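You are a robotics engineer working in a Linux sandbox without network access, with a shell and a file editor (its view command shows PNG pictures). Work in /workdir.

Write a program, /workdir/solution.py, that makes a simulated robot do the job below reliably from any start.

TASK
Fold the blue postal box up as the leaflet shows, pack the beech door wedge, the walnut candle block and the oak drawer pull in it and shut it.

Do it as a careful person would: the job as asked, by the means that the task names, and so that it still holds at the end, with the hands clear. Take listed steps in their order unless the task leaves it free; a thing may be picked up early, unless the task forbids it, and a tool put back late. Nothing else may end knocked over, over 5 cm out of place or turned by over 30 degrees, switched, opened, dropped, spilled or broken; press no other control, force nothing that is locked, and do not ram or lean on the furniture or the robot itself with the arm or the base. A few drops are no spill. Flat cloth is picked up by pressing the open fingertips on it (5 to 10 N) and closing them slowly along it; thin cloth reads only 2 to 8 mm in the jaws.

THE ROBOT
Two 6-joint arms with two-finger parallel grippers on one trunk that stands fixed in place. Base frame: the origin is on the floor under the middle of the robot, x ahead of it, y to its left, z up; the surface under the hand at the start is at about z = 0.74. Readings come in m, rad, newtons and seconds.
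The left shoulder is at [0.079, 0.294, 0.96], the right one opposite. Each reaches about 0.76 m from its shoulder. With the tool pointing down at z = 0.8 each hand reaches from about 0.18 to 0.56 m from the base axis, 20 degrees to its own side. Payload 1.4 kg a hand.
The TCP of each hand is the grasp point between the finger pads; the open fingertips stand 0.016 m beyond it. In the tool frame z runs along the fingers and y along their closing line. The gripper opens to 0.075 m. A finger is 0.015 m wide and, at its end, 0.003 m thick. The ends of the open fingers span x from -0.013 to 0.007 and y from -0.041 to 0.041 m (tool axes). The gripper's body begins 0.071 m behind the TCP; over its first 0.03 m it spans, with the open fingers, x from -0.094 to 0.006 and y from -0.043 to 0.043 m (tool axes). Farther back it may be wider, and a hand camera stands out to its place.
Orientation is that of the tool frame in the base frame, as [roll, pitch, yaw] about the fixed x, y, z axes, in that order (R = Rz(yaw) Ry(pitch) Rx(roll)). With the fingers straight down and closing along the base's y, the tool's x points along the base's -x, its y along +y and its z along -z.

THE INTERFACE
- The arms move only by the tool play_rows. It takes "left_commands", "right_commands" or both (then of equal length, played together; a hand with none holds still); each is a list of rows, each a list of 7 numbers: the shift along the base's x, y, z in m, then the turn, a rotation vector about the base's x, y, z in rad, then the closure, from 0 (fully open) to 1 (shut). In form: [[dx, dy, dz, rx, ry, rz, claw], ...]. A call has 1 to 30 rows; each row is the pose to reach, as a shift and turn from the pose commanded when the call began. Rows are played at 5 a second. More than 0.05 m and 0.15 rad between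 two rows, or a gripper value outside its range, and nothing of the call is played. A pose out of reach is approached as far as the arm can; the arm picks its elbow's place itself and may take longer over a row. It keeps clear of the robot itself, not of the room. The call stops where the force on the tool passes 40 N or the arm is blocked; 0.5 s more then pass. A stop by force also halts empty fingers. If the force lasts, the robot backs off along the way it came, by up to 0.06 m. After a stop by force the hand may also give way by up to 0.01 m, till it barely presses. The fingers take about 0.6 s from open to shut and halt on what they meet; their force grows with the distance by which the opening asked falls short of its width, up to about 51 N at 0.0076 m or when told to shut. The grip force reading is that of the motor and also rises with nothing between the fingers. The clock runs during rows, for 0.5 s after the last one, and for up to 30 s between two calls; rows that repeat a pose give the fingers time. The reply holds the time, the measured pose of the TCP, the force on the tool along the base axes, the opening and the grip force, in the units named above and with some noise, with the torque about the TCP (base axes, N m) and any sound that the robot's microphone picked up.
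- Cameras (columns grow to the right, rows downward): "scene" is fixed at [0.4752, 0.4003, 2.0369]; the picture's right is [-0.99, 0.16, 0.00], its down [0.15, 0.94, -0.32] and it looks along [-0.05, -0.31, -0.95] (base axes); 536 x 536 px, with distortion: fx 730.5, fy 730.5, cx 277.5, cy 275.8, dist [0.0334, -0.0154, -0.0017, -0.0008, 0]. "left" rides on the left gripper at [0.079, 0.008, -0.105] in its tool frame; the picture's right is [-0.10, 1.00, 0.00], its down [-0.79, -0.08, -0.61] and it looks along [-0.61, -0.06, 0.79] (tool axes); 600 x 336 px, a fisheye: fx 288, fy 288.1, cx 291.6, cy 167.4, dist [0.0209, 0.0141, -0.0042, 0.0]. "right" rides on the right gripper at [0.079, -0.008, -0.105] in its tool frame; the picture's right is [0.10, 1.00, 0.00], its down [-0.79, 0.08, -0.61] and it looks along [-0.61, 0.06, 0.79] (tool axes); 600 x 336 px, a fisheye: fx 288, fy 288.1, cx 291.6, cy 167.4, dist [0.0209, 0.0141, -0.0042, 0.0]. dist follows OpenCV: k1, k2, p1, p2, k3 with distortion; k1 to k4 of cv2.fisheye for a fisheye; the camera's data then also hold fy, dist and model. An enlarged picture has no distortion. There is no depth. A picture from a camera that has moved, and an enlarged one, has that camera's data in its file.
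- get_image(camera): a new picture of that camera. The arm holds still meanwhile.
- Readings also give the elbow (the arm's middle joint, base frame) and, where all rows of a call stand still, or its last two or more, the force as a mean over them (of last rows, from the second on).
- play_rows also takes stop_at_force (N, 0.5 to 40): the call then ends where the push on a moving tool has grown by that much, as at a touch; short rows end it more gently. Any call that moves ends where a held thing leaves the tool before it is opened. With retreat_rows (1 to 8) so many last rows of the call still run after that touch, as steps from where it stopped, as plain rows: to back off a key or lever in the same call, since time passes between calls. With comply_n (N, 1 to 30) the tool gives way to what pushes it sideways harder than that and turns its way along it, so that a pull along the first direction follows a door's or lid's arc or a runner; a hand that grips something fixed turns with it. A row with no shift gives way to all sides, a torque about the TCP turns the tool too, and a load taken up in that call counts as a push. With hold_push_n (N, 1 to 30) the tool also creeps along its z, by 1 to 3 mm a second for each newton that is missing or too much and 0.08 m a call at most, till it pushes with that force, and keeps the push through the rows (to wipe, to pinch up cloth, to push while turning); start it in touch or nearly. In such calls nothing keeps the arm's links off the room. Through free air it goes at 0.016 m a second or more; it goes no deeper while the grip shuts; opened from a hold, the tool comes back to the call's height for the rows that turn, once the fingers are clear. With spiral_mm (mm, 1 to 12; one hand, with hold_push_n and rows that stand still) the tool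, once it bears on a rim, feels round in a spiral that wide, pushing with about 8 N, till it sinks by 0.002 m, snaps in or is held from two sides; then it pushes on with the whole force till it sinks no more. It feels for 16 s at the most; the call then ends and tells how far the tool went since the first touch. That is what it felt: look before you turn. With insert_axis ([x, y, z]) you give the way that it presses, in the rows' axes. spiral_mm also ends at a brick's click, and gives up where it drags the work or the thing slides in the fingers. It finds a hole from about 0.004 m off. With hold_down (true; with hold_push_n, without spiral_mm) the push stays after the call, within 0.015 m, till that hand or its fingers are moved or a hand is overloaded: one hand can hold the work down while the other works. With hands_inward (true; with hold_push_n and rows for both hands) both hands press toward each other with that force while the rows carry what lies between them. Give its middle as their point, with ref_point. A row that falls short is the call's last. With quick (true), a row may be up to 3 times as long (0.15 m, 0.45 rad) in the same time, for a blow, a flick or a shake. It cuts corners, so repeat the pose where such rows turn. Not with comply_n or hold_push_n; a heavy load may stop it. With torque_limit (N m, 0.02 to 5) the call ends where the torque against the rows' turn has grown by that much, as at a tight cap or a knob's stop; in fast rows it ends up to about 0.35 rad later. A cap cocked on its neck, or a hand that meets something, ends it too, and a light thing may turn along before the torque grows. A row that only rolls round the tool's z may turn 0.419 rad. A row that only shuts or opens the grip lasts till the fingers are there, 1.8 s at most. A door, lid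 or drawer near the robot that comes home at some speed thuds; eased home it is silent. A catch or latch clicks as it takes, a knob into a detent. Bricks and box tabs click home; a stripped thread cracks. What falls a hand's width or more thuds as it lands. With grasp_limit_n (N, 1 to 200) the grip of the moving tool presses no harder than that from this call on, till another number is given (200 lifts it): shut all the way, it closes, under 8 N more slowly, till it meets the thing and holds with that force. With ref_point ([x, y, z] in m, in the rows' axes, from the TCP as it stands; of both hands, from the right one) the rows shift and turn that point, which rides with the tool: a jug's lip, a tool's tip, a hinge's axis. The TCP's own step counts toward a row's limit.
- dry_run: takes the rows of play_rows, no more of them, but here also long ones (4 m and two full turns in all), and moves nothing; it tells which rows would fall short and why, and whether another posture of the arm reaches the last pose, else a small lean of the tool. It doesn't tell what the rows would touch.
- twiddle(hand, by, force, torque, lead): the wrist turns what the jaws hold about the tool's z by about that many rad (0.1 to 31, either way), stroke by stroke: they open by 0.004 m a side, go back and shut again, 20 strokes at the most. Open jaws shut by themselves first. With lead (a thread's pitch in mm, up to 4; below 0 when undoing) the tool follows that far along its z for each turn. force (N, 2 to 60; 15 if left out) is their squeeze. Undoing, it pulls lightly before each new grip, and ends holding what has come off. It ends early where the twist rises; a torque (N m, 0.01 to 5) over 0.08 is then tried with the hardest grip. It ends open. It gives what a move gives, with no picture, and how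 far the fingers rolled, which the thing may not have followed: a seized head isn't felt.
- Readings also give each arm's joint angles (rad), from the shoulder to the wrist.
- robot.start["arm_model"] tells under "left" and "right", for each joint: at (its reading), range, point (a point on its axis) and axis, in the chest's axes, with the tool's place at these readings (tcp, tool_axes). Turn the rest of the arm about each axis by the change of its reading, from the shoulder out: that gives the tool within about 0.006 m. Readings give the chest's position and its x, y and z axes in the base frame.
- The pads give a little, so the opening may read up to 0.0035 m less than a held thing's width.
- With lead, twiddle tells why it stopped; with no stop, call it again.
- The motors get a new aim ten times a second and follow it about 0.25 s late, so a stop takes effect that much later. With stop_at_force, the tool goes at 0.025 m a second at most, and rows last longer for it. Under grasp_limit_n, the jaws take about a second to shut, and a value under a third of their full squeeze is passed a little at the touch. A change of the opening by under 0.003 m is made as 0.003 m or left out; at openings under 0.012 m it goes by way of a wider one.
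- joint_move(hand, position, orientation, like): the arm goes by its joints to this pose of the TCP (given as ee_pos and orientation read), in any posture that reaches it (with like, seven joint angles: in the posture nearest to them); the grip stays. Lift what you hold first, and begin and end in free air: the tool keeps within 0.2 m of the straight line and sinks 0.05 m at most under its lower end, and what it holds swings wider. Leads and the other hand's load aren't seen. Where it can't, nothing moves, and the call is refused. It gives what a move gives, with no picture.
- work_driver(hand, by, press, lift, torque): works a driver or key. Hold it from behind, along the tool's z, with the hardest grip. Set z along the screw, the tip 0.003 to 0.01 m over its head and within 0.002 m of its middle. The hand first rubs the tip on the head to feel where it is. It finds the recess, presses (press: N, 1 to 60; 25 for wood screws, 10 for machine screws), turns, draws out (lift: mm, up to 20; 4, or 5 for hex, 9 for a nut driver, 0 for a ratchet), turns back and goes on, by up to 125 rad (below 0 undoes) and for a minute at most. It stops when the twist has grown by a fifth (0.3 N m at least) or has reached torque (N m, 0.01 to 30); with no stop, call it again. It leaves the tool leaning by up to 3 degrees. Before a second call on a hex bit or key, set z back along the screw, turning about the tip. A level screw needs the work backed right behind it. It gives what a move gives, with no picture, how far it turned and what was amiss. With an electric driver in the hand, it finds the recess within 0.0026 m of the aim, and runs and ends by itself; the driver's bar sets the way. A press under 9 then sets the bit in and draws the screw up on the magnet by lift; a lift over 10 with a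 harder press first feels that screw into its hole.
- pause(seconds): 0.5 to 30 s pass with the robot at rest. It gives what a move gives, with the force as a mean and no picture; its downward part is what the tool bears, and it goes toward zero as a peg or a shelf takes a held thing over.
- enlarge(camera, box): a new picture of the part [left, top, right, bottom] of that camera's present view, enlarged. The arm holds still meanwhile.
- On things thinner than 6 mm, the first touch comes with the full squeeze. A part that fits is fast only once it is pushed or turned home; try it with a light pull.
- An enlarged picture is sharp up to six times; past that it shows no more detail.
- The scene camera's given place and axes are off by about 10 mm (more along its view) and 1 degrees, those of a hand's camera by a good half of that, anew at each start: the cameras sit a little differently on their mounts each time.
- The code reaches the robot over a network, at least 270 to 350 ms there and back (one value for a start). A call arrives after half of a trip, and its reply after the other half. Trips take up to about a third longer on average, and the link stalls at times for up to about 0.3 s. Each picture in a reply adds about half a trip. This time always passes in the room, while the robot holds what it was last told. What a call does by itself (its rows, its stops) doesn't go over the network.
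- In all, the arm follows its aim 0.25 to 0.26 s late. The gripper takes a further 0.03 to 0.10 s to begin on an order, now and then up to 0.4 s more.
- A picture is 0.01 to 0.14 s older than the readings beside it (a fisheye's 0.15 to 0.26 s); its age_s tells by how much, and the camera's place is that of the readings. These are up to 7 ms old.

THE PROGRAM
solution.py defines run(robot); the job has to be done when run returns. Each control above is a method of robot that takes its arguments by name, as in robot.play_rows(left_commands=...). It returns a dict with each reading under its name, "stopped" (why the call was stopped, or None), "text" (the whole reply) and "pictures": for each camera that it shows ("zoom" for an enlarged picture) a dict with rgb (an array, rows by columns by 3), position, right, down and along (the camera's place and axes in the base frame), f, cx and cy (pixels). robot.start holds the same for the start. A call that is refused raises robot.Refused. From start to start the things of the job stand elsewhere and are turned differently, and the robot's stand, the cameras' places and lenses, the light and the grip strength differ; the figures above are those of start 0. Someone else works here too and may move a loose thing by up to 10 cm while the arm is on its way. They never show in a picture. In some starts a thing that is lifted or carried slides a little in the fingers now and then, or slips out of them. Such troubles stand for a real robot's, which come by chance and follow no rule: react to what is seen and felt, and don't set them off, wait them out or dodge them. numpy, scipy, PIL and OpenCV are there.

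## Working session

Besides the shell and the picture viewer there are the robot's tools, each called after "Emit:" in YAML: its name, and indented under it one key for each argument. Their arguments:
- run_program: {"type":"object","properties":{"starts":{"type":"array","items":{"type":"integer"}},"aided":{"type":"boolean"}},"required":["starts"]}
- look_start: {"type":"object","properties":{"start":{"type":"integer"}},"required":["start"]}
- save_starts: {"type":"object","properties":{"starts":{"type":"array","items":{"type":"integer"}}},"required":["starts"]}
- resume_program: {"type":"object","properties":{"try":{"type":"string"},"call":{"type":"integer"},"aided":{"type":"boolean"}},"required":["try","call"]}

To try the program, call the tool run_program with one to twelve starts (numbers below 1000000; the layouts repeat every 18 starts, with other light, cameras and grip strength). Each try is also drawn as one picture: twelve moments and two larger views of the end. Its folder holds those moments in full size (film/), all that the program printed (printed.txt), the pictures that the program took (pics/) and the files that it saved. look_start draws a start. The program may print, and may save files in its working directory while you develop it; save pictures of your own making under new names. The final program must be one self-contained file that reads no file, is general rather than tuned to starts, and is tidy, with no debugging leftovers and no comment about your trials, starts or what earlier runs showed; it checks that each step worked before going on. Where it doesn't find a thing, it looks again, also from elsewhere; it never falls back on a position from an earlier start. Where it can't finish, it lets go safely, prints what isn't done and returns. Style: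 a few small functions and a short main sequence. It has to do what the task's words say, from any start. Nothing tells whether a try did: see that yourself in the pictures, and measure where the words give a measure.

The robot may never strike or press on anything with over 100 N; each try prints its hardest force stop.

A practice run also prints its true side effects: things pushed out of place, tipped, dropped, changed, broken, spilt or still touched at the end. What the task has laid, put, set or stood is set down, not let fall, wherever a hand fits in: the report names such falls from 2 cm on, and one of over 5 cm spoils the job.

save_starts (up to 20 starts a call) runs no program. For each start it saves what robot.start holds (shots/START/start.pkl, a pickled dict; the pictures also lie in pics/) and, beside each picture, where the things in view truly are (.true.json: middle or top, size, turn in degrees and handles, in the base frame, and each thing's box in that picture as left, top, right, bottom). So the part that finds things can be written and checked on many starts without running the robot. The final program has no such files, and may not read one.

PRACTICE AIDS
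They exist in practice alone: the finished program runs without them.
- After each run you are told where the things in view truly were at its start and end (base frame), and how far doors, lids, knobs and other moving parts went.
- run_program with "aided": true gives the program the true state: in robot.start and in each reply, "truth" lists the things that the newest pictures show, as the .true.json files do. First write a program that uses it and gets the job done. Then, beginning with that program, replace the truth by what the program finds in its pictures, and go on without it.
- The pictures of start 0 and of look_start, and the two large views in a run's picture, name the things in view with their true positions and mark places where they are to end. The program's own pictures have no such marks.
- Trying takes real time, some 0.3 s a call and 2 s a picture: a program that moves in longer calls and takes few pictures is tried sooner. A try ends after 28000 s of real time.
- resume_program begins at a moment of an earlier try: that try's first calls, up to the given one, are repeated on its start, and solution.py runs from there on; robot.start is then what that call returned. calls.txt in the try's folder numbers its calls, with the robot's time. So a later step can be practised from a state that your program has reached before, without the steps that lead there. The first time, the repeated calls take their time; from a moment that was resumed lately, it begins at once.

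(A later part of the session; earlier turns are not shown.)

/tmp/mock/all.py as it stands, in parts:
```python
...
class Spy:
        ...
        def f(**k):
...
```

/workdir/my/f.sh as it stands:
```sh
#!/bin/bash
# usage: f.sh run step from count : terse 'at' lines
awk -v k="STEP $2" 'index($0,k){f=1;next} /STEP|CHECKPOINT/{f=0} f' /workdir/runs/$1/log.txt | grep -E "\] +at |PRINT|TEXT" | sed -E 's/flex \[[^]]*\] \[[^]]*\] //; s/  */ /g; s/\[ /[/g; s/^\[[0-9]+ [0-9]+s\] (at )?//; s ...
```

```bash
cd /workdir; for s in 1 2 9 13 15 8 10; do echo == $s; my/f.sh 069_start$s 4 1 30 100 | awk '{print} /PRINT/{exit}' | sed -E 's/ w51//'; done
```

```text
== 1
[-100 80] o[0 1] F[-7 1] w45 f=84 rim=29 i=5 s+=81 fE+=88
[-81 71] o[12 -4] F[-6 4] f=92 rim=45 i=10 fE+=105 fE-=107
[-83 67] o[7 -1] F[0 8] rim=53 i=13 fE+=101 fE-=99
[-82 65] o[10 2] F[3 10] rim=54 i=14
[-83 60] o[12 2] F[3 10] f=88 rim=68 s+=84 fE+=99 fE-=96
[-88 52] o[8 -2] F[4 9] f=82 rim=91 i=12 s+=90 fE+=91 s-=89 fE-=89
[-87 50] o[6 5] F[-3 11] rim=93 i=13 s-=90
[-87 50] o[9 8] F[3 13] rim=92 i=14
[-87 48] o[13 9] F[3 14] f=83 rim=89 i=22
[-88 44] o[15 9] F[3 13] f=84 rim=83 i=38 fE+=90
[-79 34] o[4 2] F[-3 6] w35 f=88 rim=97 i=41 fE-=90
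[-75 20] o[7 2] F[1 6] w27 f=89 i=57
[-69 13] o[1 0] F[-5 6] w30 i=56
[-78 17] o[0 -4] F[4 -9] w8 f=90 rim=66.8 i=113.2 s+=89 s-=89
[-79 13] o[-1 3] F[1 11] w9 rim=73.9 i=106.3 s+=88 s-=88
[-86 94] o[-4 0] F[-1 -4] w70 rim=76.7 i=102.3 s+=89 s-=89?
TEXT ['heard: click, click']
[-74 68] o[2 -1] F[-1 -4] w4 rim=82.9 i=96.3
== 2
[-102 81] o[0 0] F[-8 0] w45 f=84 rim=23 i=5 fE-=88
[-86 75] o[10 -2] F[-9 3] f=92 rim=33 i=9 fE+=106 fE-=107
[-81 64] o[8 -1] F[-5 7] rim=55 i=11 fE+=104 s-=81 fE-=104
[-81 61] o[9 2] F[2 10] rim=61 i=12 s+=82 fE+=105 s-=82 fE-=105
[-81 57] o[12 3] F[4 12] rim=66 i=14 s+=84 fE+=106 s-=84
[-81 55] o[15 6] F[5 14] i=19 s-=85
[-83 49] o[16 3] F[4 11] f=88 rim=84 i=17 s+=90 fE+=102 s-=89 fE-=100
[-85 46] o[15 6] F[2 13] f=86 rim=92 s+=92 fE+=98 s-=91 fE-=95
[-85 47] o[6 13] F[-5 11] fE+=97
[-86 46] o[0 16] F[-6 15] i=18 fE-=94
[-85 46] o[-4 19] F[-7 16] i=19 fE+=96
[-74 44] o[-5 22] F[-4 15] w35 i=23 fE+=94 s-=92
[-72 3] o[-4 -6] F[2 4] w32 f=89 rim=97 i=60 s+=90 fE+=90 s-=90 fE-=90
[-68 7] o[1 -6] F[8 -3] w29 rim=96 i=59
[-77 14] o[1 -7] F[7 -10] w9 f=90 rim=69.3 i=110.8 s+=88 s-=89
[-79 4] o[-1 -6] F[1 6] w9 rim=73.2 i=107.0
[-85 92] o[-3 -1] F[-1 -4] w70 rim=75.9 i=103.1
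TEXT ['heard: click, click']
[-73 72] o[3 3] F[-1 -3] w4 rim=82.3 i=96.9 s+=89
== 9
[-95 80] o[1 2] F[-14 -1] w45 f=81 rim=41 i=5 fE+=88
[-80 68] o[10 -5] F[-15 3] f=92 rim=50 i=10 fE+=99 fE-=100
[-83 66] o[6 2] F[-7 7] rim=51 i=13 fE+=100
[-85 64] o[7 4] F[10 8] f=91 rim=52 i=12 s+=82 fE+=99 s-=82 fE-=99
[-84 64] o[10 8] F[9 7] rim=53
[-85 63] o[13 9] F[10 7] rim=54
[-84 62] o[16 12] F[10 8] 
[-85 60] o[19 13] F[9 7] f=89 rim=61 i=13 s+=83 fE+=97 s-=83 fE-=98
[-87 55] o[19 13] F[8 7] f=85 rim=73 s+=85 fE+=92 s-=85 fE-=95
[-88 47] o[19 9] F[4 12] f=83 rim=92 i=16 s+=90 fE+=90 s-=91 fE-=94
[-88 45] o[19 15] F[4 16] f=84 rim=90 i=20
[-86 46] o[9 19] F[-9 11] i=21
[-86 46] o[4 22] F[-8 12] i=23
[-84 44] o[0 24] F[-10 12] f=86 rim=89 i=28 fE+=91 s-=92
[-76 42] o[-2 34] F[-10 16] w33 rim=88 i=35 fE+=90 fE-=93
[-71 2] o[2 3] F[-7 5] w31 f=89 rim=97 i=60 s-=90 fE-=90
TEXT ['stopped in row 4 (left hand): the held thing left the tool; the commanded pose is now the mea
[-68 5] o[1 -8] F[1 0] w31 rim=96 i=58
[-75 12] o[3 -9] F[6 -10] w9 f=90 rim=70.7 i=109.4 s+=88 s-=88
[-76 5] o[2 -5] F[4 7] w10 rim=76.0 i=104.2 s+=89 s-=89
[-85 95] o[-4 2] F[0 -3] w70 rim=78.0 i=101.0
TEXT ['heard: click, click']
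[-73 73] o[3 4] F[4 -2] w3 rim=84 i=95
== 13
[-97 81] o[2 1] F[-5 0] w45 f=85 rim=27 i=5
[-83 70] o[8 -4] F[-7 5] f=92 rim=44 i=10 fE+=106 fE-=104
[-85 64] o[6 -2] F[2 8] f=91 rim=58 i=11 fE+=99 fE-=100
[-85 61] o[7 1] F[3 10] f=90 rim=64 i=12 fE+=98
[-88 54] o[5 -2] F[1 9] f=84 rim=86 fE+=91 fE-=93
[-87 50] o[5 1] F[-1 11] rim=93 fE+=90 fE-=92
[-87 49] o[4 5] F[-1 11] 
[-88 47] o[7 6] F[2 14] rim=91 i=21
[-87 47] o[-5 10] F[-3 8] f=85 rim=90 i=22
[-86 48] o[-10 14] F[-4 10] rim=91
[-86 47] o[-14 16] F[-4 12] i=23
[-77 45] o[-18 18] F[-4 11] w35 f=86 i=27
[-68 13] o[-12 -2] F[0 5] w33 f=89 rim=98 i=54 s+=90 fE+=91 s-=91 fE-=90
[-69 11] o[1 -2] F[4 0] w29 rim=97 i=58 fE+=90
[-77 21] o[1 0] F[3 -7] w8 f=90 rim=72.2 i=108.0 s+=88
[-78 12] o[0 2] F[2 10] w9 rim=76.1 i=104.2 s+=89
[-88 95] o[-6 2] F[0 -4] w70 rim=77.7 i=101.3
TEXT ['heard: click, click']
[-74 69] o[1 0] F[-2 -4] w3 rim=81.8 i=97.4
== 15
[-99 83] o[2 3] F[-5 -1] w45 f=84 rim=26 i=6
[-78 67] o[15 -8] F[-6 4] f=93 rim=49 i=11 fE+=109 fE-=109
[-82 63] o[7 -2] F[1 9] f=92 rim=56 i=12 fE+=104 fE-=104
[-81 61] o[7 0] F[1 10] rim=60 i=13 s+=82 fE+=105 s-=82 fE-=105
[-79 54] o[12 -2] F[4 12] rim=66 i=19 s+=84 fE+=106 s-=84 fE-=106
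[-80 49] o[15 -1] F[4 10] f=90 rim=78 i=18 s+=88 fE+=105 s-=88 fE-=105
[-81 44] o[17 -1] F[3 10] rim=89 s+=92 fE+=101 s-=91 fE-=100
[-79 44] o[8 14] F[-2 9] w34 f=86 rim=92 i=20 fE+=95 fE-=92
[-79 44] o[2 12] F[-2 8] w36 
[-76 41] o[1 21] F[0 13] w34 rim=91 i=28 fE+=94 fE-=90
[-74 13] o[0 2] F[1 6] w31 f=89 rim=97 i=56 s+=90 fE+=90 s-=90
[-69 11] o[0 -2] F[-4 4] w30 i=57
[-79 18] o[-1 -3] F[2 -8] w8 f=90 rim=68.2 i=111.8 s+=88 s-=88
[-78 10] o[0 0] F[-1 9] w9 rim=73.6 i=106.6
[-86 93] o[-5 0] F[-1 -4] w70 rim=75.6 i=103.3
TEXT ['heard: click, click']
[-72 73] o[4 4] F[1 -2] w4 rim=81.0 i=98.1 s+=89 s-=89
== 8
[-104 84] o[1 3] F[-2 -2] w45 f=84 rim=16 i=5
[-77 71] o[20 -7] F[-4 6] f=98 rim=33 i=11 s+=78 fE+=139 fE-=114
[-85 65] o[5 -4] F[0 9] f=97 rim=39 i=10 s+=76 fE+=130 fE-=115
[-85 65] o[1 2] F[-1 10] rim=38 fE+=128
[-86 61] o[3 2] F[1 12] rim=42 s+=75 fE-=117
[-85 59] o[6 5] F[1 12] f=98 rim=48 s+=74 fE-=121
[-85 57] o[8 6] F[2 13] rim=52 fE-=124
[-85 56] o[11 9] F[2 14] rim=54 fE+=126 fE-=126
[-85 55] o[14 12] F[3 15] rim=55
[-85 56] o[17 15] F[2 16] f=97 rim=56
[-85 54] o[20 16] F[2 17] f=98 rim=57 i=9 fE+=127 fE-=127
[-85 55] o[12 23] F[0 17] rim=58 s+=75 fE+=128 fE-=128
[-84 53] o[9 26] F[0 18] rim=59 i=8
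[-83 53] o[7 30] F[-1 20] rim=60 s+=76 fE+=129 fE-=129
[-83 53] o[3 36] F[-2 22] rim=61 fE+=130 fE-=130
[-82 53] o[1 36] F[-2 23] rim=62 i=7 fE+=131 fE-=131
[-83 53] o[-3 36] F[-2 23] f=97 rim=63
[-83 54] o[-7 37] F[-2 18] rim=64 s+=77 fE+=132 s-=77 fE-=132
[-82 55] o[-9 37] F[-4 21] 
[-82 54] o[-12 38] F[-3 20] rim=65 fE+=133 fE-=133
[-82 55] o[-15 39] F[-3 20] 
[-82 55] o[-17 38] F[-4 19] rim=66 s+=78 fE-=134
[-81 55] o[-20 39] F[-4 19] fE+=134 s-=78
[-91 93] o[-9 0] F[0 -4] w70 f=84 rim=44 i=2 fE+=91 s-=76 fE-=90
PRINT
== 10
[-104 82] o[1 2] F[-6 1] w44 f=88 rim=8 i=5 fE-=89
[-91 77] o[7 -1] F[-8 5] f=94 rim=17 i=11 fE+=130 fE-=118
[-82 65] o[7 -2] F[-5 6] rim=49 i=12 fE+=123 fE-=112
[-82 61] o[8 0] F[3 10] f=92 rim=61 fE+=108 fE-=111
[-82 59] o[12 3] F[4 12] rim=64 fE+=109 fE-=112
[-82 56] o[15 5] F[4 13] rim=68 i=13 fE+=110 fE-=113
[-82 54] o[19 7] F[3 15] rim=70 fE+=111 fE-=114
[-82 53] o[22 9] F[4 15] rim=72
[-83 49] o[24 9] F[3 13] f=90 rim=85 i=11 fE+=110
[-83 48] o[26 13] F[3 16] rim=87
[-83 48] o[28 16] F[3 18] fE-=113
[-83 47] o[31 18] F[4 19] rim=88
[-86 47] o[20 24] F[-3 17] 
[-85 47] o[16 26] F[-4 18] fE-=112
[-83 47] o[13 29] F[-4 20] 
[-83 47] o[9 34] F[-5 22] 
[-82 47] o[6 34] F[-5 22] 
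[-82 47] o[2 36] F[-5 23] 
[-81 48] o[0 36] F[-6 23] fE-=111
[-81 48] o[-3 37] F[-6 22] 
[-81 48] o[-6 37] F[-6 24] 
[-81 48] o[-9 37] F[-7 25] fE-=110
[-81 49] o[-11 38] F[-7 23] 
[-80 49] o[-14 38] F[-8 25] 
[-85 94] o[-4 1] F[-1 -3] w70 f=52 rim=52 i=1 fE+=93 fE-=93
PRINT
```

```bash
cd /workdir; for s in 17 4; do echo == $s; my/f.sh 069_start$s 4 1 30 110 | awk '{print} /PRINT/{exit}' | sed -E 's/ w51//'; done; diff /tmp/src_ctx11_start/k_fold.py src/k_fold.py | sed -n '/on_top/,$p' | head -70
```

```text
== 17
[-102 82] o[-1 2] F[-7 -1] w45 f=81 rim=26 i=6
[-82 72] o[14 -4] F[-8 3] f=93 rim=38 i=10 fE+=110 fE-=108
[-79 63] o[12 -3] F[-2 7] rim=57 i=11 fE+=108 fE-=107
[-82 61] o[9 1] F[2 10] f=92 rim=61 i=12 s+=82 fE+=107 s-=81 fE-=108
[-80 59] o[11 3] F[1 11] rim=66 s+=83 fE+=108 s-=83
[-82 57] o[13 5] F[6 6] f=89 rim=71 s+=84 fE+=106 s-=84 fE-=106
[-83 57] o[14 9] F[7 8] f=88 rim=72 fE+=105 fE-=105
[-85 56] o[15 12] F[6 8] f=86 rim=74 fE+=102 fE-=102
[-86 55] o[17 14] F[7 9] f=85 rim=76 s+=85 fE+=101 s-=85 fE-=101
[-95 51] o[11 13] F[5 7] f=75 rim=94 i=11 s+=90 fE+=92 s-=90 fE-=90
[-93 49] o[8 16] F[-5 13] 
[-92 50] o[8 21] F[1 18] i=12
[-93 51] o[-6 20] F[-6 12] 
[-91 52] o[-12 23] F[-5 13] fE-=91
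[-92 52] o[-19 24] F[-7 13] 
[-90 53] o[-24 25] F[-8 14] 
[-89 53] o[-29 27] F[-9 14] f=76
[-89 53] o[-30 30] F[-7 16] fE+=93 fE-=92
[-89 53] o[-29 31] F[-1 20] rim=93 i=13 fE+=94 fE-=93
[-88 53] o[-29 33] F[-5 19] 
[-88 53] o[-29 34] F[-3 22] f=77 fE+=95 fE-=94
[-87 52] o[-29 34] F[-3 20] i=14
[-87 52] o[-29 35] F[-4 19] f=78 rim=92
[-86 52] o[-28 35] F[-5 20] fE+=96 fE-=95
[-88 98] o[-6 5] F[-1 -3] w70 f=52 rim=55 i=1 fE+=93 s-=82 fE-=89
PRINT
== 4
[-104 81] o[1 2] F[-6 1] w45 f=84 rim=14 i=6 fE+=88
[-84 74] o[13 -2] F[-8 3] f=94 rim=24 i=11 fE+=118 fE-=120
[-84 66] o[7 3] F[-1 10] rim=37 i=12 fE+=120 s-=79 fE-=118
[-93 60] o[0 1] F[-1 10] rim=38 i=8 fE+=115 fE-=112
[-102 55] o[-14 2] F[-8 9] f=93 rim=20 i=2 s+=79 fE+=106 fE-=105
[-102 50] o[-28 3] F[-11 10] f=95 rim=17 i=1 fE+=125 fE-=122
[-92 48] o[-32 8] F[-11 13] f=106 s+=67 fE+=150 fE-=150
[-89 49] o[-44 7] F[-11 9] f=108 s+=64
[-89 49] o[-32 10] F[2 8] f=109 s+=62
[-88 47] o[-30 10] F[-5 14] s+=61
[-80 46] o[-30 13] F[-9 13] w35 f=111 s+=60 fE+=151 s-=60 fE-=151
[-78 45] o[-28 14] F[-4 15] w35 f=113 s+=57 fE+=153 s-=57 fE-=153
[-74 41] o[-23 22] F[-2 18] w35 f=118 s+=51 fE+=158 s-=51 fE-=157
[-69 38] o[-16 28] F[-2 21] w32 f=124 s+=43 fE+=159 s-=43 fE-=159
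[-64 33] o[-8 32] F[1 23] w29 f=130 s+=29 fE+=147 s-=29 fE-=147
[-60 28] o[0 32] F[0 23] w29 f=138 rim=16 s+=11 fE+=142 s-=11 fE-=142
[-60 26] o[6 32] F[4 15] w29 f=141 rim=15 s+=2 fE+=95 s-=2 fE-=94
[-60 26] o[13 31] F[4 15] w29 s+=1 s-=1
[-61 25] o[18 31] F[5 15] w29 
[-81 92] o[1 1] F[0 -4] w70 f=110 fE+=69 fE-=68
PRINT
```

```bash
cd /workdir; diff <(sed -n '/^class Roller/,$p' /tmp/src_ctx11_start/k_fold.py) <(sed -n '/^class Roller/,$p' src/k_fold.py) | grep '^<'; for s in 0 2 3 5 6 7 9 10 12 14 16; do echo "== $s tries $(awk '/STEP 4/,/CHECKPOINT 4|FAILED/' runs/068_start$s/log.txt | grep -c PRINT)"; my/f.sh 068_start$s 4 1 30 100 | awk '{print} /PRINT/{exit}' | sed -E 's/ w51//; s/ o\[[^]]*\]//; s/ s-=[0-9?]*//; s/ fE-=[0-9?]*//; s/TEXT .*left the tool.*/LEFT/; s/TEXT .*heard: /H /; s/rim=/r/; s/ i=/ i/; s/ f=/ f/; s/ fE.=/ e/; s/ s.=/ s/; s/ F\[/ F[/' | tr '\n' '|' | cut -c1-900; echo; done
```

```text
<         """Where the inner finger is with the inner wall turned so far from the front wall."""
<         sink = np.interp(bends, rad([115, 145]), [0.014, 0.012])
<         push = arc(-np.interp(bend, rad([30, 70]), [7, 5]), bend) - np.interp(bend, rad([0, 50]), [3, 0]) * Z
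<         return self.stroke(box, point + offset, width, np.minimum(push, [2, 0, 9]), side=-X, lean=lean)
<     out, farthest = place[0] + 0.004, place[0] + 0.011
<         aim = np.array([out, 0, place[2] - 0.007])
<         bench.do(arm, roller.stroke(bench.box, aim + offset, 0.05, [0.5, 0, -5], side=-X), hold=HOLD)
<         if place[2] > aim[2] + 0.004:
<         bench.do(arm, roller.stroke(box, [[-0.012, 0, 0.01]], 0.03), hold=HOLD)
== 0 tries 0
[-102 96] F[-7 0] w45 f83 r14 i6|[-76 85] F[-7 2] f93 r27 i13 e109|[-65 66] F[1 6] f92 r56 e106|[-67 62] F[3 7] w52 f90 r63 i14 s82 e104|[-69 58] F[3 8] w52 f88 r68 s83 e103|[-68 54] F[3 9] w52 r74 s85 e104|[-70 45] F[2 8] w52 f85 r88 s90 e101|[-70 42] F[3 10] w52 r92 s92 e100|[-69 41] F[4 15] w35 f86 r88 i22 e99|[-70 41] F[3 19] w34 r87 i25 e98|[-77 11] F[6 7] w33 f89 r97 i62 s90 e90|[-68 11] F[-5 1] w30 r96 i57|[-78 16] F[2 -8] w9 f90 r69.6 i110.5 s88|[-79 9] F[0 10] w9 r75.1 i105.1 s89|[-81 92] F[1 -4] w70 r76.3 i102.6|H click, click']|[-72 70] F[0 -3] w3 r80.9 i98.2|

== 2 tries 0
[-97 95] F[-7 -1] w45 f82 r24 i6|[-74 82] F[-9 2] f92 r36 i11 e108|[-68 66] F[-6 4] r58 i13 e106|[-71 61] F[3 8] f91 r63 i14 s84 e103|[-70 58] F[3 9] r68 s85 e104|[-73 52] F[3 8] f88 r80 i15 s88 e100|[-73 45] F[3 8] f87 r93 s91 e96|[-70 42] F[-1 14] w35 f86 i19 e93|[-74 22] F[3 6] w32 f89 r97 i53 s90 e90|[-68 18] F[-7 3] w30 |[-75 22] F[3 -8] w8 f90 r66.4 i113.5 s89|[-77 17] F[0 12] w9 r73.7 i106.5|TEXT ['stopped in row 2 (left hand): the force on the tool passed its limit at 40 N (the readings ar|[-84 93] F[0 -4] w70 r78.3 i100.8|H click, click']|[-76 69] F[-2 -3] w4 r80.9 i98.2|

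== 3 tries 0
[-97 93] F[-7 0] w45 f82 r27 i6|[-75 79] F[-8 3] f91 r42 i11 e102|[-70 67] F[-5 5] r56 i16|[-74 59] F[2 6] f87 r72 s85 e93|[-75 53] F[3 6] f84 r83 s88 e91|[-75 47] F[3 8] r92 s90 e90|[-77 42] F[0 8] r88 i29|[-73 30] F[0 7] w31 f88 r97 i42|[-71 22] F[-6 7] w29 f89 i50|[-80 25] F[-1 -7] w9 f90 r72.7 i107.4 s88|[-79 22] F[-1 14] w9 r76.6 i103.7 s89|H click, click']|[-87 95] F[-2 -2] w70 r80.6 i98.5|

== 5 tries 0
[-102 95] F[-6 0] w45 f86 r10 i6 e89|[-79 86] F[-7 2] f93 r24 i13 e116|[-68 69] F[-5 4] r51 s82 e113|[-71 64] F[3 8] f90 r61 s83 e100|[-70 60] F[3 8] f89 r66 i14 s84|[-70 55] F[3 8] r72 s85 e101|[-73 47] F[3 7] f85 r88 s90 e96|[-73 44] F[0 10] r93 s91 e95|[-74 41] F[4 15] r91 i18|[-70 39] F[-4 16] w35 r82 i34 e94|[-76 10] F[5 6] w31 f89 r97 i63 s90 e90|[-69 12] F[-5 2] w28 r96 i58|[-79 17] F[2 -9] w8 f90 r66.7 i113.3 s89|[-79 11] F[1 10] w9 r73.9 i106.3|[-79 92] F[1 -4] w70 r75.9 i103.1|H click, click']|[-71 70] F[0 -4] w4 r80.4 i98.7|

== 6 tries 1
[-100 97] F[-4 1] w45 f79 r24 i6|[-76 84] F[-5 3] f92 r33 i10 e103|[-68 71] F[-2 8] r43 i22 s83 e104|[-69 65] F[3 9] f91 r46 i28 e97|[-71 58] F[3 7] f87 r59 i31 e93|[-71 53] F[2 8] f86 r63 i35 s84 e92|[-72 45] F[3 7] f85 r69 i44 s86 e90|[-74 31] F[2 7] w35 f88 r86 i53 s89 e89|[-68 17] F[-5 5] w29 r90 i62 e90|[-76 21] F[4 -8] w8 f90 r67.0 i112.9|[-76 16] F[2 13] w9 r70.7 i109.4|[-82 93] F[-1 -4] w70 f52 r50 i63 e87|PRINT|

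== 7 tries 0
[-91 98] F[-13 0] w45 f86 r24 i5|[-72 80] F[-14 1] w49 f93 r41 i12 e109|[-68 69] F[-9 4] w49 r55 i13 e110|[-70 66] F[10 3] f92 r58 i12 e104|[-71 66] F[10 5] |[-71 64] F[11 4] r60|[-71 62] F[11 5] f91 r63 s83|[-72 60] F[10 6] r65 i13|[-71 59] F[10 6] r67 s84 e105|[-71 57] F[10 6] r69 s85|[-71 55] F[10 6] r72|[-79 47] F[10 5] f82 r92 s91 e96|[-80 42] F[-3 15] f83 r88 i25 s92|[-75 41] F[-8 16] w31 f84 r78 i45 e95|[-76 40] F[-8 18] w30 f85 r76 i50 e94|[-75 6] F[3 5] w28 f89 r97 i63 s90 e90|[-69 13] F[-13 2] w28 r96 i60|[-79 15] F[10 -10] w9 f90 r70.4 i109.8 s88|[-80 5] F[6 9] w9 r75.9 i104.4 s89|[-85 95] F[0 -3] w70 r78.0 i101.0|H click, click']|[-73 74] F[3 -3] w3 r80.6 i98.5|

== 9 tries 1
[-88 95] F[-12 0] w45 f84 r32 i5 e88|[-73 78] F[-12 3] f92 r46 i10 e98|[-70 70] F[-8 6] r48 i22 e99|[-72 69] F[10 4] f91 r49 i24 e98|[-72 67] F[11 5] r50 s82|[-72 61] F[9 4] f89 r60 s83 e96|[-72 59] F[10 4] r61 i27 s84|[-73 54] F[10 4] f87 r68 i28 s85 e94|[-77 35] F[2 5] f88 r94 i34 s89 e90|[-73 34] F[-6 6] w28 r96 i38 s90|LEFT|[-71 33] F[1 2] w28 r97 i43|[-69 29] F[-11 6] w29 f89 i44|[-74 39] F[5 -3] w10 f90 r70.5 i104.3 s88|[-77 28] F[-6 14] w11 r69.4 i106.3|[-82 93] F[0 -4] w70 f52 r54 i60 s85 e86|PRINT|

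== 10 tries 5
[-93 95] F[-5 0] w45 f83 r28 i5|[-72 82] F[-5 4] f92 r38 i12 s79 e98|[-68 70] F[0 8] r34 i36|[-71 61] F[3 8] f86 r41 i50 s80 e90|[-73 55] F[3 7] r40 i58 s81 e89|[-73 49] F[3 9] r37 i72 s82|[-74 41] F[2 7] f88 r38 i83 s83|LEFT|[-70 39] F[0 2] w31 r36 i95 s84|[-71 34] F[3 13] w27 f89 r36.1 i103.3 s85|[-70 26] F[4 10] w28 r39.8 i107.2 e90|[-67 20] F[-4 3] w31 r38.3 i110.7 s86|[-79 22] F[2 -8] w8 f91 r57.5 i121.8 s88|[-77 17] F[2 12] w9 f90 r59.8 i119.7|[-80 93] F[0 -5] w70 f52 r33 i70 s78 e88|PRINT|

== 12 tries 0
[-92 99] F[-12 -1] w45 f87 r22 i5|[-75 82] F[-14 3] f92 r38 i12 e106|[-69 68] F[-12 5] r57 i13|[-71 68] F[6 3] f91 r59 e104|[-71 67] F[10 4] r60 s82|[-71 63] F[11 5] f90 r63 e105|[-71 61] F[11 5] r66 s83 e106|[-71 60] F[10 5] r68 s84|[-71 57] F[10 5] r70|[-71 55] F[10 4] r73 s85|[-78 48] F[9 5] f81 r92 s91 e97|[-77 44] F[-9 10] f83 r89 i23 s92|[-75 43] F[-9 12] w34 f84 r80 i38 e96|[-75 11] F[5 5] w28 f90 r98 i59 s90 e90|[-70 15] F[-12 0] w29 f89 r96 i61|[-80 14] F[10 -11] w9 f90 r69.9 i110.3 s88|[-81 4] F[-4 8] w9 r72.8 i107.4|[-85 96] F[0 -4] w70 r76.2 i102.8 s89|H click, click']|[-74 72] F[2 -4] w3 r82.8 i96.4|

== 14 tries 0
[-90 94] F[-7 0] w45 f84 r31 i6 e89|[-71 75] F[-8 1] f92 r49 i11 e106|[-68 66] F[-2 8] r58 i14 s82|[-70 62] F[4 8] r64 i15 s84 e105|[-69 59] F[4 9] i20|[-72 52] F[7 7] f88 r76 i21 s88 e101|[-74 40] F[1 7] r95 i20 s91 e93|[-75 32] F[0 9] w32 r98 i40 e90|[-70 20] F[-1 7] w30 f89 i51|[-79 24] F[1 -6] w8 f90 r69.7 i110.4 s88|[-79 18] F[0 12] w9 r78.7 i101.7 s89|H click, click']|[-87 94] F[0 -2] w70 r80.1 i99.0|

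== 16 tries 2
[-103 99] F[-3 0] w45 f87 r6 i5|[-76 88] F[-4 3] f94 r21 i14 s82 e130|[-67 71] F[-1 7] f93 r50 e113|[-71 67] F[3 8] f90 r58 e100|[-71 63] F[3 10] f89 r64 s83 e99|[-70 60] F[3 10] r68 s84 e100|[-69 57] F[3 10] f90 r70 s85 e102|[-68 54] F[4 12] f91 r71 e104|[-69 47] F[4 10] f90 r82 s89 e103|[-69 46] F[5 15] |[-69 45] F[5 16]|[-70 44] F[4 18] |[-71 44] F[6 19] w52 |[-71 44] F[2 17]|[-71 44] F[2 22] r83|[-71 44] F[2 21] |[-71 44] F[1 22] |[-71 44] F[1 21] e102|[-71 44] F[1 21] |[-71 44] F[1 22] |[-71 43] F[1 21]|[-71 43] F[1 21] |[-71 43] F[2 21] |[-71 43] F[1 21] |[-81 93] F[-1 -4] w70 f51 r48 i1 e92|PRINT|
```

```bash
cd /workdir; my/f.sh 068_start16 4 1 13 110; sed -n 1,45p src/d_box.py
```

```text
[-103 99] o[3 3] F[-3 0] w45 f=87 rim=6 i=5
[-76 88] o[14 -3] F[-4 3] w51 f=94 rim=21 i=14 s+=82 fE+=130 fE-=104
[-67 71] o[11 -1] F[-1 7] w51 f=93 rim=50 fE+=113 s-=72 fE-=115
[-71 67] o[9 2] F[3 8] w51 f=90 rim=58 fE+=100 s-=74 fE-=114
[-71 63] o[9 4] F[3 10] w51 f=89 rim=64 s+=83 fE+=99 s-=76 fE-=115
[-70 60] o[10 6] F[3 10] w51 rim=68 s+=84 fE+=100 s-=79 fE-=118
[-69 57] o[14 8] F[3 10] w51 f=90 rim=70 s+=85 fE+=102 s-=81 fE-=122
[-68 54] o[19 10] F[4 12] w51 f=91 rim=71 fE+=104 s-=83 fE-=125
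[-69 47] o[23 7] F[4 10] w51 f=90 rim=82 s+=89 fE+=103 s-=92 fE-=128
[-69 46] o[27 13] F[5 15] w51 
[-69 45] o[31 16] F[5 16] w51 fE-=127
[-70 44] o[34 19] F[4 18] w51 
[-71 44] o[36 25] F[6 19] w52 


# ---------------------------------------------------------------- the box

def mirrored(half):
    return half + [(-u, v) for u, v in half[::-1]]


def box_panels():
    """Name: (parent, a point of the crease, outward direction, outline), flat, from the floor's middle.

    u runs across the blank and v toward the lid; the figures are in mm."""
    panels = {
        "floor": (None, (0, 0), (0, 1), mirrored([(86.5, -81.5), (86.5, 81.5)])),
        "front": ("floor", (0, -81.5), (0, -1), mirrored([(88, -132.3), (88, -81.5)])),
        "rim": ("front", (0, -132.3), (0, -1), mirrored([(84, -139.2), (84, -132.3)])),
        "inner": ("rim", (0, -139.2), (0, -1), mirrored([(80.9, -188.3), (83.7, -139.2)])),
        "back": ("floor", (0, 81.5), (0, 1), mirrored([(86.4, 81.5), (86.4, 132.5)])),
        "lid": ("back", (0, 132.5), (0, 1), mirrored([(82.5, 132.5), (82.5, 285.3)])),
        "flap": ("lid", (0, 285.3), (0, 1), mirrored([(77, 285.3), (65.5, 327.5)]))}
    ear = [(89.8, 78.5), (135.6, 78.5), (135.6, 118), (125.9, 137.3), (89.8, 137.3)]
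    wing = [(82, 138.4), (89.5, 139.7), (98.5, 145.6), (106.5, 154), (116, 168.6), (124.6, 185.6),
            (124.6, 261.7), (82, 278)]
    for s, tag in ((1, "+"), (-1, "-")):
        wall = [(86.5, -78.5), (137.4, -78.5), (137.4, 78.5), (86.5, 78.5)]
        panels["side" + tag] = ("floor", (86.5 * s, 0), (s, 0), [(u * s, v) for u, v in wall][::s])
        panels["wing" + tag] = ("lid", (82 * s, 0), (s, 0), [(u * s, v) for u, v in wing][::s])
        for e, end in ((1, "back ear"), (-1, "front ear")):
            panels[end + tag] = ("side" + tag, (0, 78.5 * e), (0, e), [(u * s, v * e) for u, v in ear][::s * e])
    return {name: (parent, np.r_[np.array(at) / 1e3, CARD / 2], np.r_[out, 0.0], np.array(outline) / 1e3)
            for name, (parent, at, out, outline) in panels.items()}


PANELS = box_panels()


class Box:
    """Where the box stands and how far each crease is folded."""

    def __init__(self, T, angles=None):
        self.T, self.angles = T, dict.fromkeys(PANELS, 0.0) | (angles or {})

    def frame(self, name):
        """Takes points of the flat blank's panel to where they are now."""
        parent, at, out, _ = PANELS[name]
```

```bash
cd /workdir; cat > my/t.sh <<'E'
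#!/bin/bash
# usage: t.sh run firsttry lasttry [width]: one line per try of the roll
my/f.sh $1 4 1 200 120 | awk -v a=$2 -v b=$3 'BEGIN{n=1} {if(n>=a && n<=b) print} /PRINT/{n++}' | sed -E 's/ w5[012]//; s/ o\[[^]]*\]//; s/TEXT .*left the tool.*/LEFT/; s/TEXT .*passed its.*/FORCE/; s/TEXT .*heard: /H /; s/rim=/r/; s/ i=/ i/; s/ f=/ f/; s/ fE.=/ e/g; s/ s.=/ s/g; s/ F\[(-?[0-9]+) (-?[0-9]+)\]/ F\2/; s/\[(-?[0-9]+) (-?[0-9]+)\]/\1,\2/; s/\.[0-9]//g; s/ *$//' | tr '\n' '|' | sed 's/PRINT|/\n/g' | cut -c1-${4:-1000}; echo
E
chmod +x my/t.sh; for r in "068_start16 2 3" "068_start6 2 2" "068_start9 2 2" "069_start8 2 2" "069_start10 2 2" "069_start17 2 3"; do echo "== $r"; my/t.sh $r; done
```

```text
== 068_start16 2 3
-56,65 F9 w47 f91 r33 i-3 e99 e96|-92,47 F7 f44 r40 i-1 e92 e90|-91,32 F7 w45 f45 r48 i0|-99,27 F9 w30 f48 r64 i3|-83,44 F2 w3 f87 r8 i0|-83,40 F26 w3 f85 r11 i-2|-89,95 F-5 w70 f47 r33 i2|
-78,89 F-2 w45 f86 r43|-62,66 F5 f91 r60 i12 e100 s83 e99|-64,56 F6 f89 r74 s86 e97 s86 e96|-66,49 F6 f87 r85 s88 e94 s88 e93|-67,41 F6 r94 i13 s91 e93 s90 e92|-71,33 F7 w34 f88 r98 i30 e91 e90|LEFT|-71,33 F2 w27 r97 i38 e90|-75,19 F6 w27 f89 r98 i59|-68,18 F4 w30 r96 i51 s90|-78,22 F-5 w8 f90 r71 i109 s88 s88|-78,17 F13 w9 r74 i105|TEXT ["left hand out of reach, approached as far as the arm can: row 1 (row 1: the arm can't take that pose from this po|-86,91 F-3 w70 r76 i102 s89? s89|H click, click']|-76,68 F-5 w2 r81 i97|

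== 068_start6 2 2
-58,52 F4 w46 f91 r44 i58 e94 e95|-68,38 F7 w46 f84 r42 i70 s85 e92 e88|-70,30 F2 w39 f86 r49 i83 s86 e89 e89|-73,25 F2 w30 f88 r64 i88 s87|-69,15 F4 w30 r68 s88 s88|-77,21 F-7 w8 f90 r68 i111 e90 wing-=1 e90|-76,13 F12 w9 r70 i109|TEXT ["left hand out of reach, approached as far as the arm can: row 1 (row 1: the arm can't take that pose from this po|-79,93 F-4 w70 r71 i107 wing-=0|H click, click']|-76,70 F-4 w3 r80 i98|

== 068_start9 2 2
-58,54 F-1 w46 f91 r49 i56 e95 e95|-67,39 F6 w46 f83 r42 i71 e88 s85 e92|-77,23 F1 w41 f88 r64 i87 s88 e89 s88 e89|-67,19 F1 w29 r71 i83|-76,22 F-8 w8 f90 r68 i111 e90 e90|-77,16 F11 w9 r72 i107|-84,95 F-4 w70 r77 i101 s89 s89?|H click, click']|-73,69 F-4 w3 r83 i96|

== 069_start8 2 2
-102,80 F0 w45 f78|-78,66 F3 f93 r54 i5 s79 e107 e107|-81,59 F10 r64 i8 s82 e110 s82 e110|-82,58 F11 r65 i9 e111 e111|-80,56 F12 f92 r67 i10 s83 e112 s83 e112|-80,55 F13 r68 i11|-80,54 F12 r69 s84 s84|-81,52 F13 f91 r75 s86 e111 s86 e111|-88,47 F14 f82 r94 s91 e101 s91 e99|-89,46 F15 r93 i12 e99 e97|-88,45 F16 f83 r92 i15 e98 e96|-89,47 F13 e96 e95|-86,48 F13 e94|-86,48 F14|-85,48 F16 f84 i17|-84,47 F15 r91 i19 s92|-84,47 F17 f85 i21|-83,47 F18 r90 i23 e95 e93|-74,45 F19 w33 f86 r89 i30 e94 e91|-65,4 F5 w33 f90 r97 i54 s90 e91 s90|LEFT|-67,3 F0 w29 i60 e90 e90|-74,14 F-11 w9 r70 i109 s88 s88|-74,2 F6 w9 r74 i106|-80,95 F-4 w70 r76 i102 s89 s89|H click, click']|-74,72 F-2 w4 r81 i97|

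== 069_start10 2 2
-85,73 F0 w45 f86 r58 i2|-80,56 F7 r83 i9 s88 e94 s88 e94|-80,50 F8 r94 s90 s90 e93|-81,47 F10 i13 s91 e93 s91|-82,42 F11 f88 i23 s92 s92|-72,29 F6 w32 r98 i41 s91 e90 s91 e90|-69,19 F8 w29 f89 i52|-78,21 F-8 w8 f90 r67 i112 s89 s89|-77,15 F11 w9 r72 i107|-87,93 F-4 w70 r77 i101|H click, click']|-75,70 F-4 w2 r80 i98|

== 069_start17 2 3
-69,53 F1 w54 f68 r66 i7|-98,22 F7 w54 f20 r111 i13|-103,10 F6 w49 f24 r70 i83 e98 e98|-94,33 F0 w49 f36 r52 s77 e110 e110|-103,4 F8 f16 r81 i78 e94 e94|-90,94 F-3 w70 f30 r60 i48 e93 e89|
-42,73 F1 w46 f65 r63 i44 s82 e102 e101|-91,52 F4 w49 f21 r68 i53 e80 e80|-96,30 F3 w28 f10 r90 i62 e89 e89|-77,10 F3 w28 f11 r109 i74 s81 e93|-75,39 F-4 w0 f21 r104 e99 s78 e99|FORCE|-78,10 F0 w0 f18 r108 i75 s78 e93 e90|-85,93 F-4 w70 f19 r102 i76 e96 e96|
```

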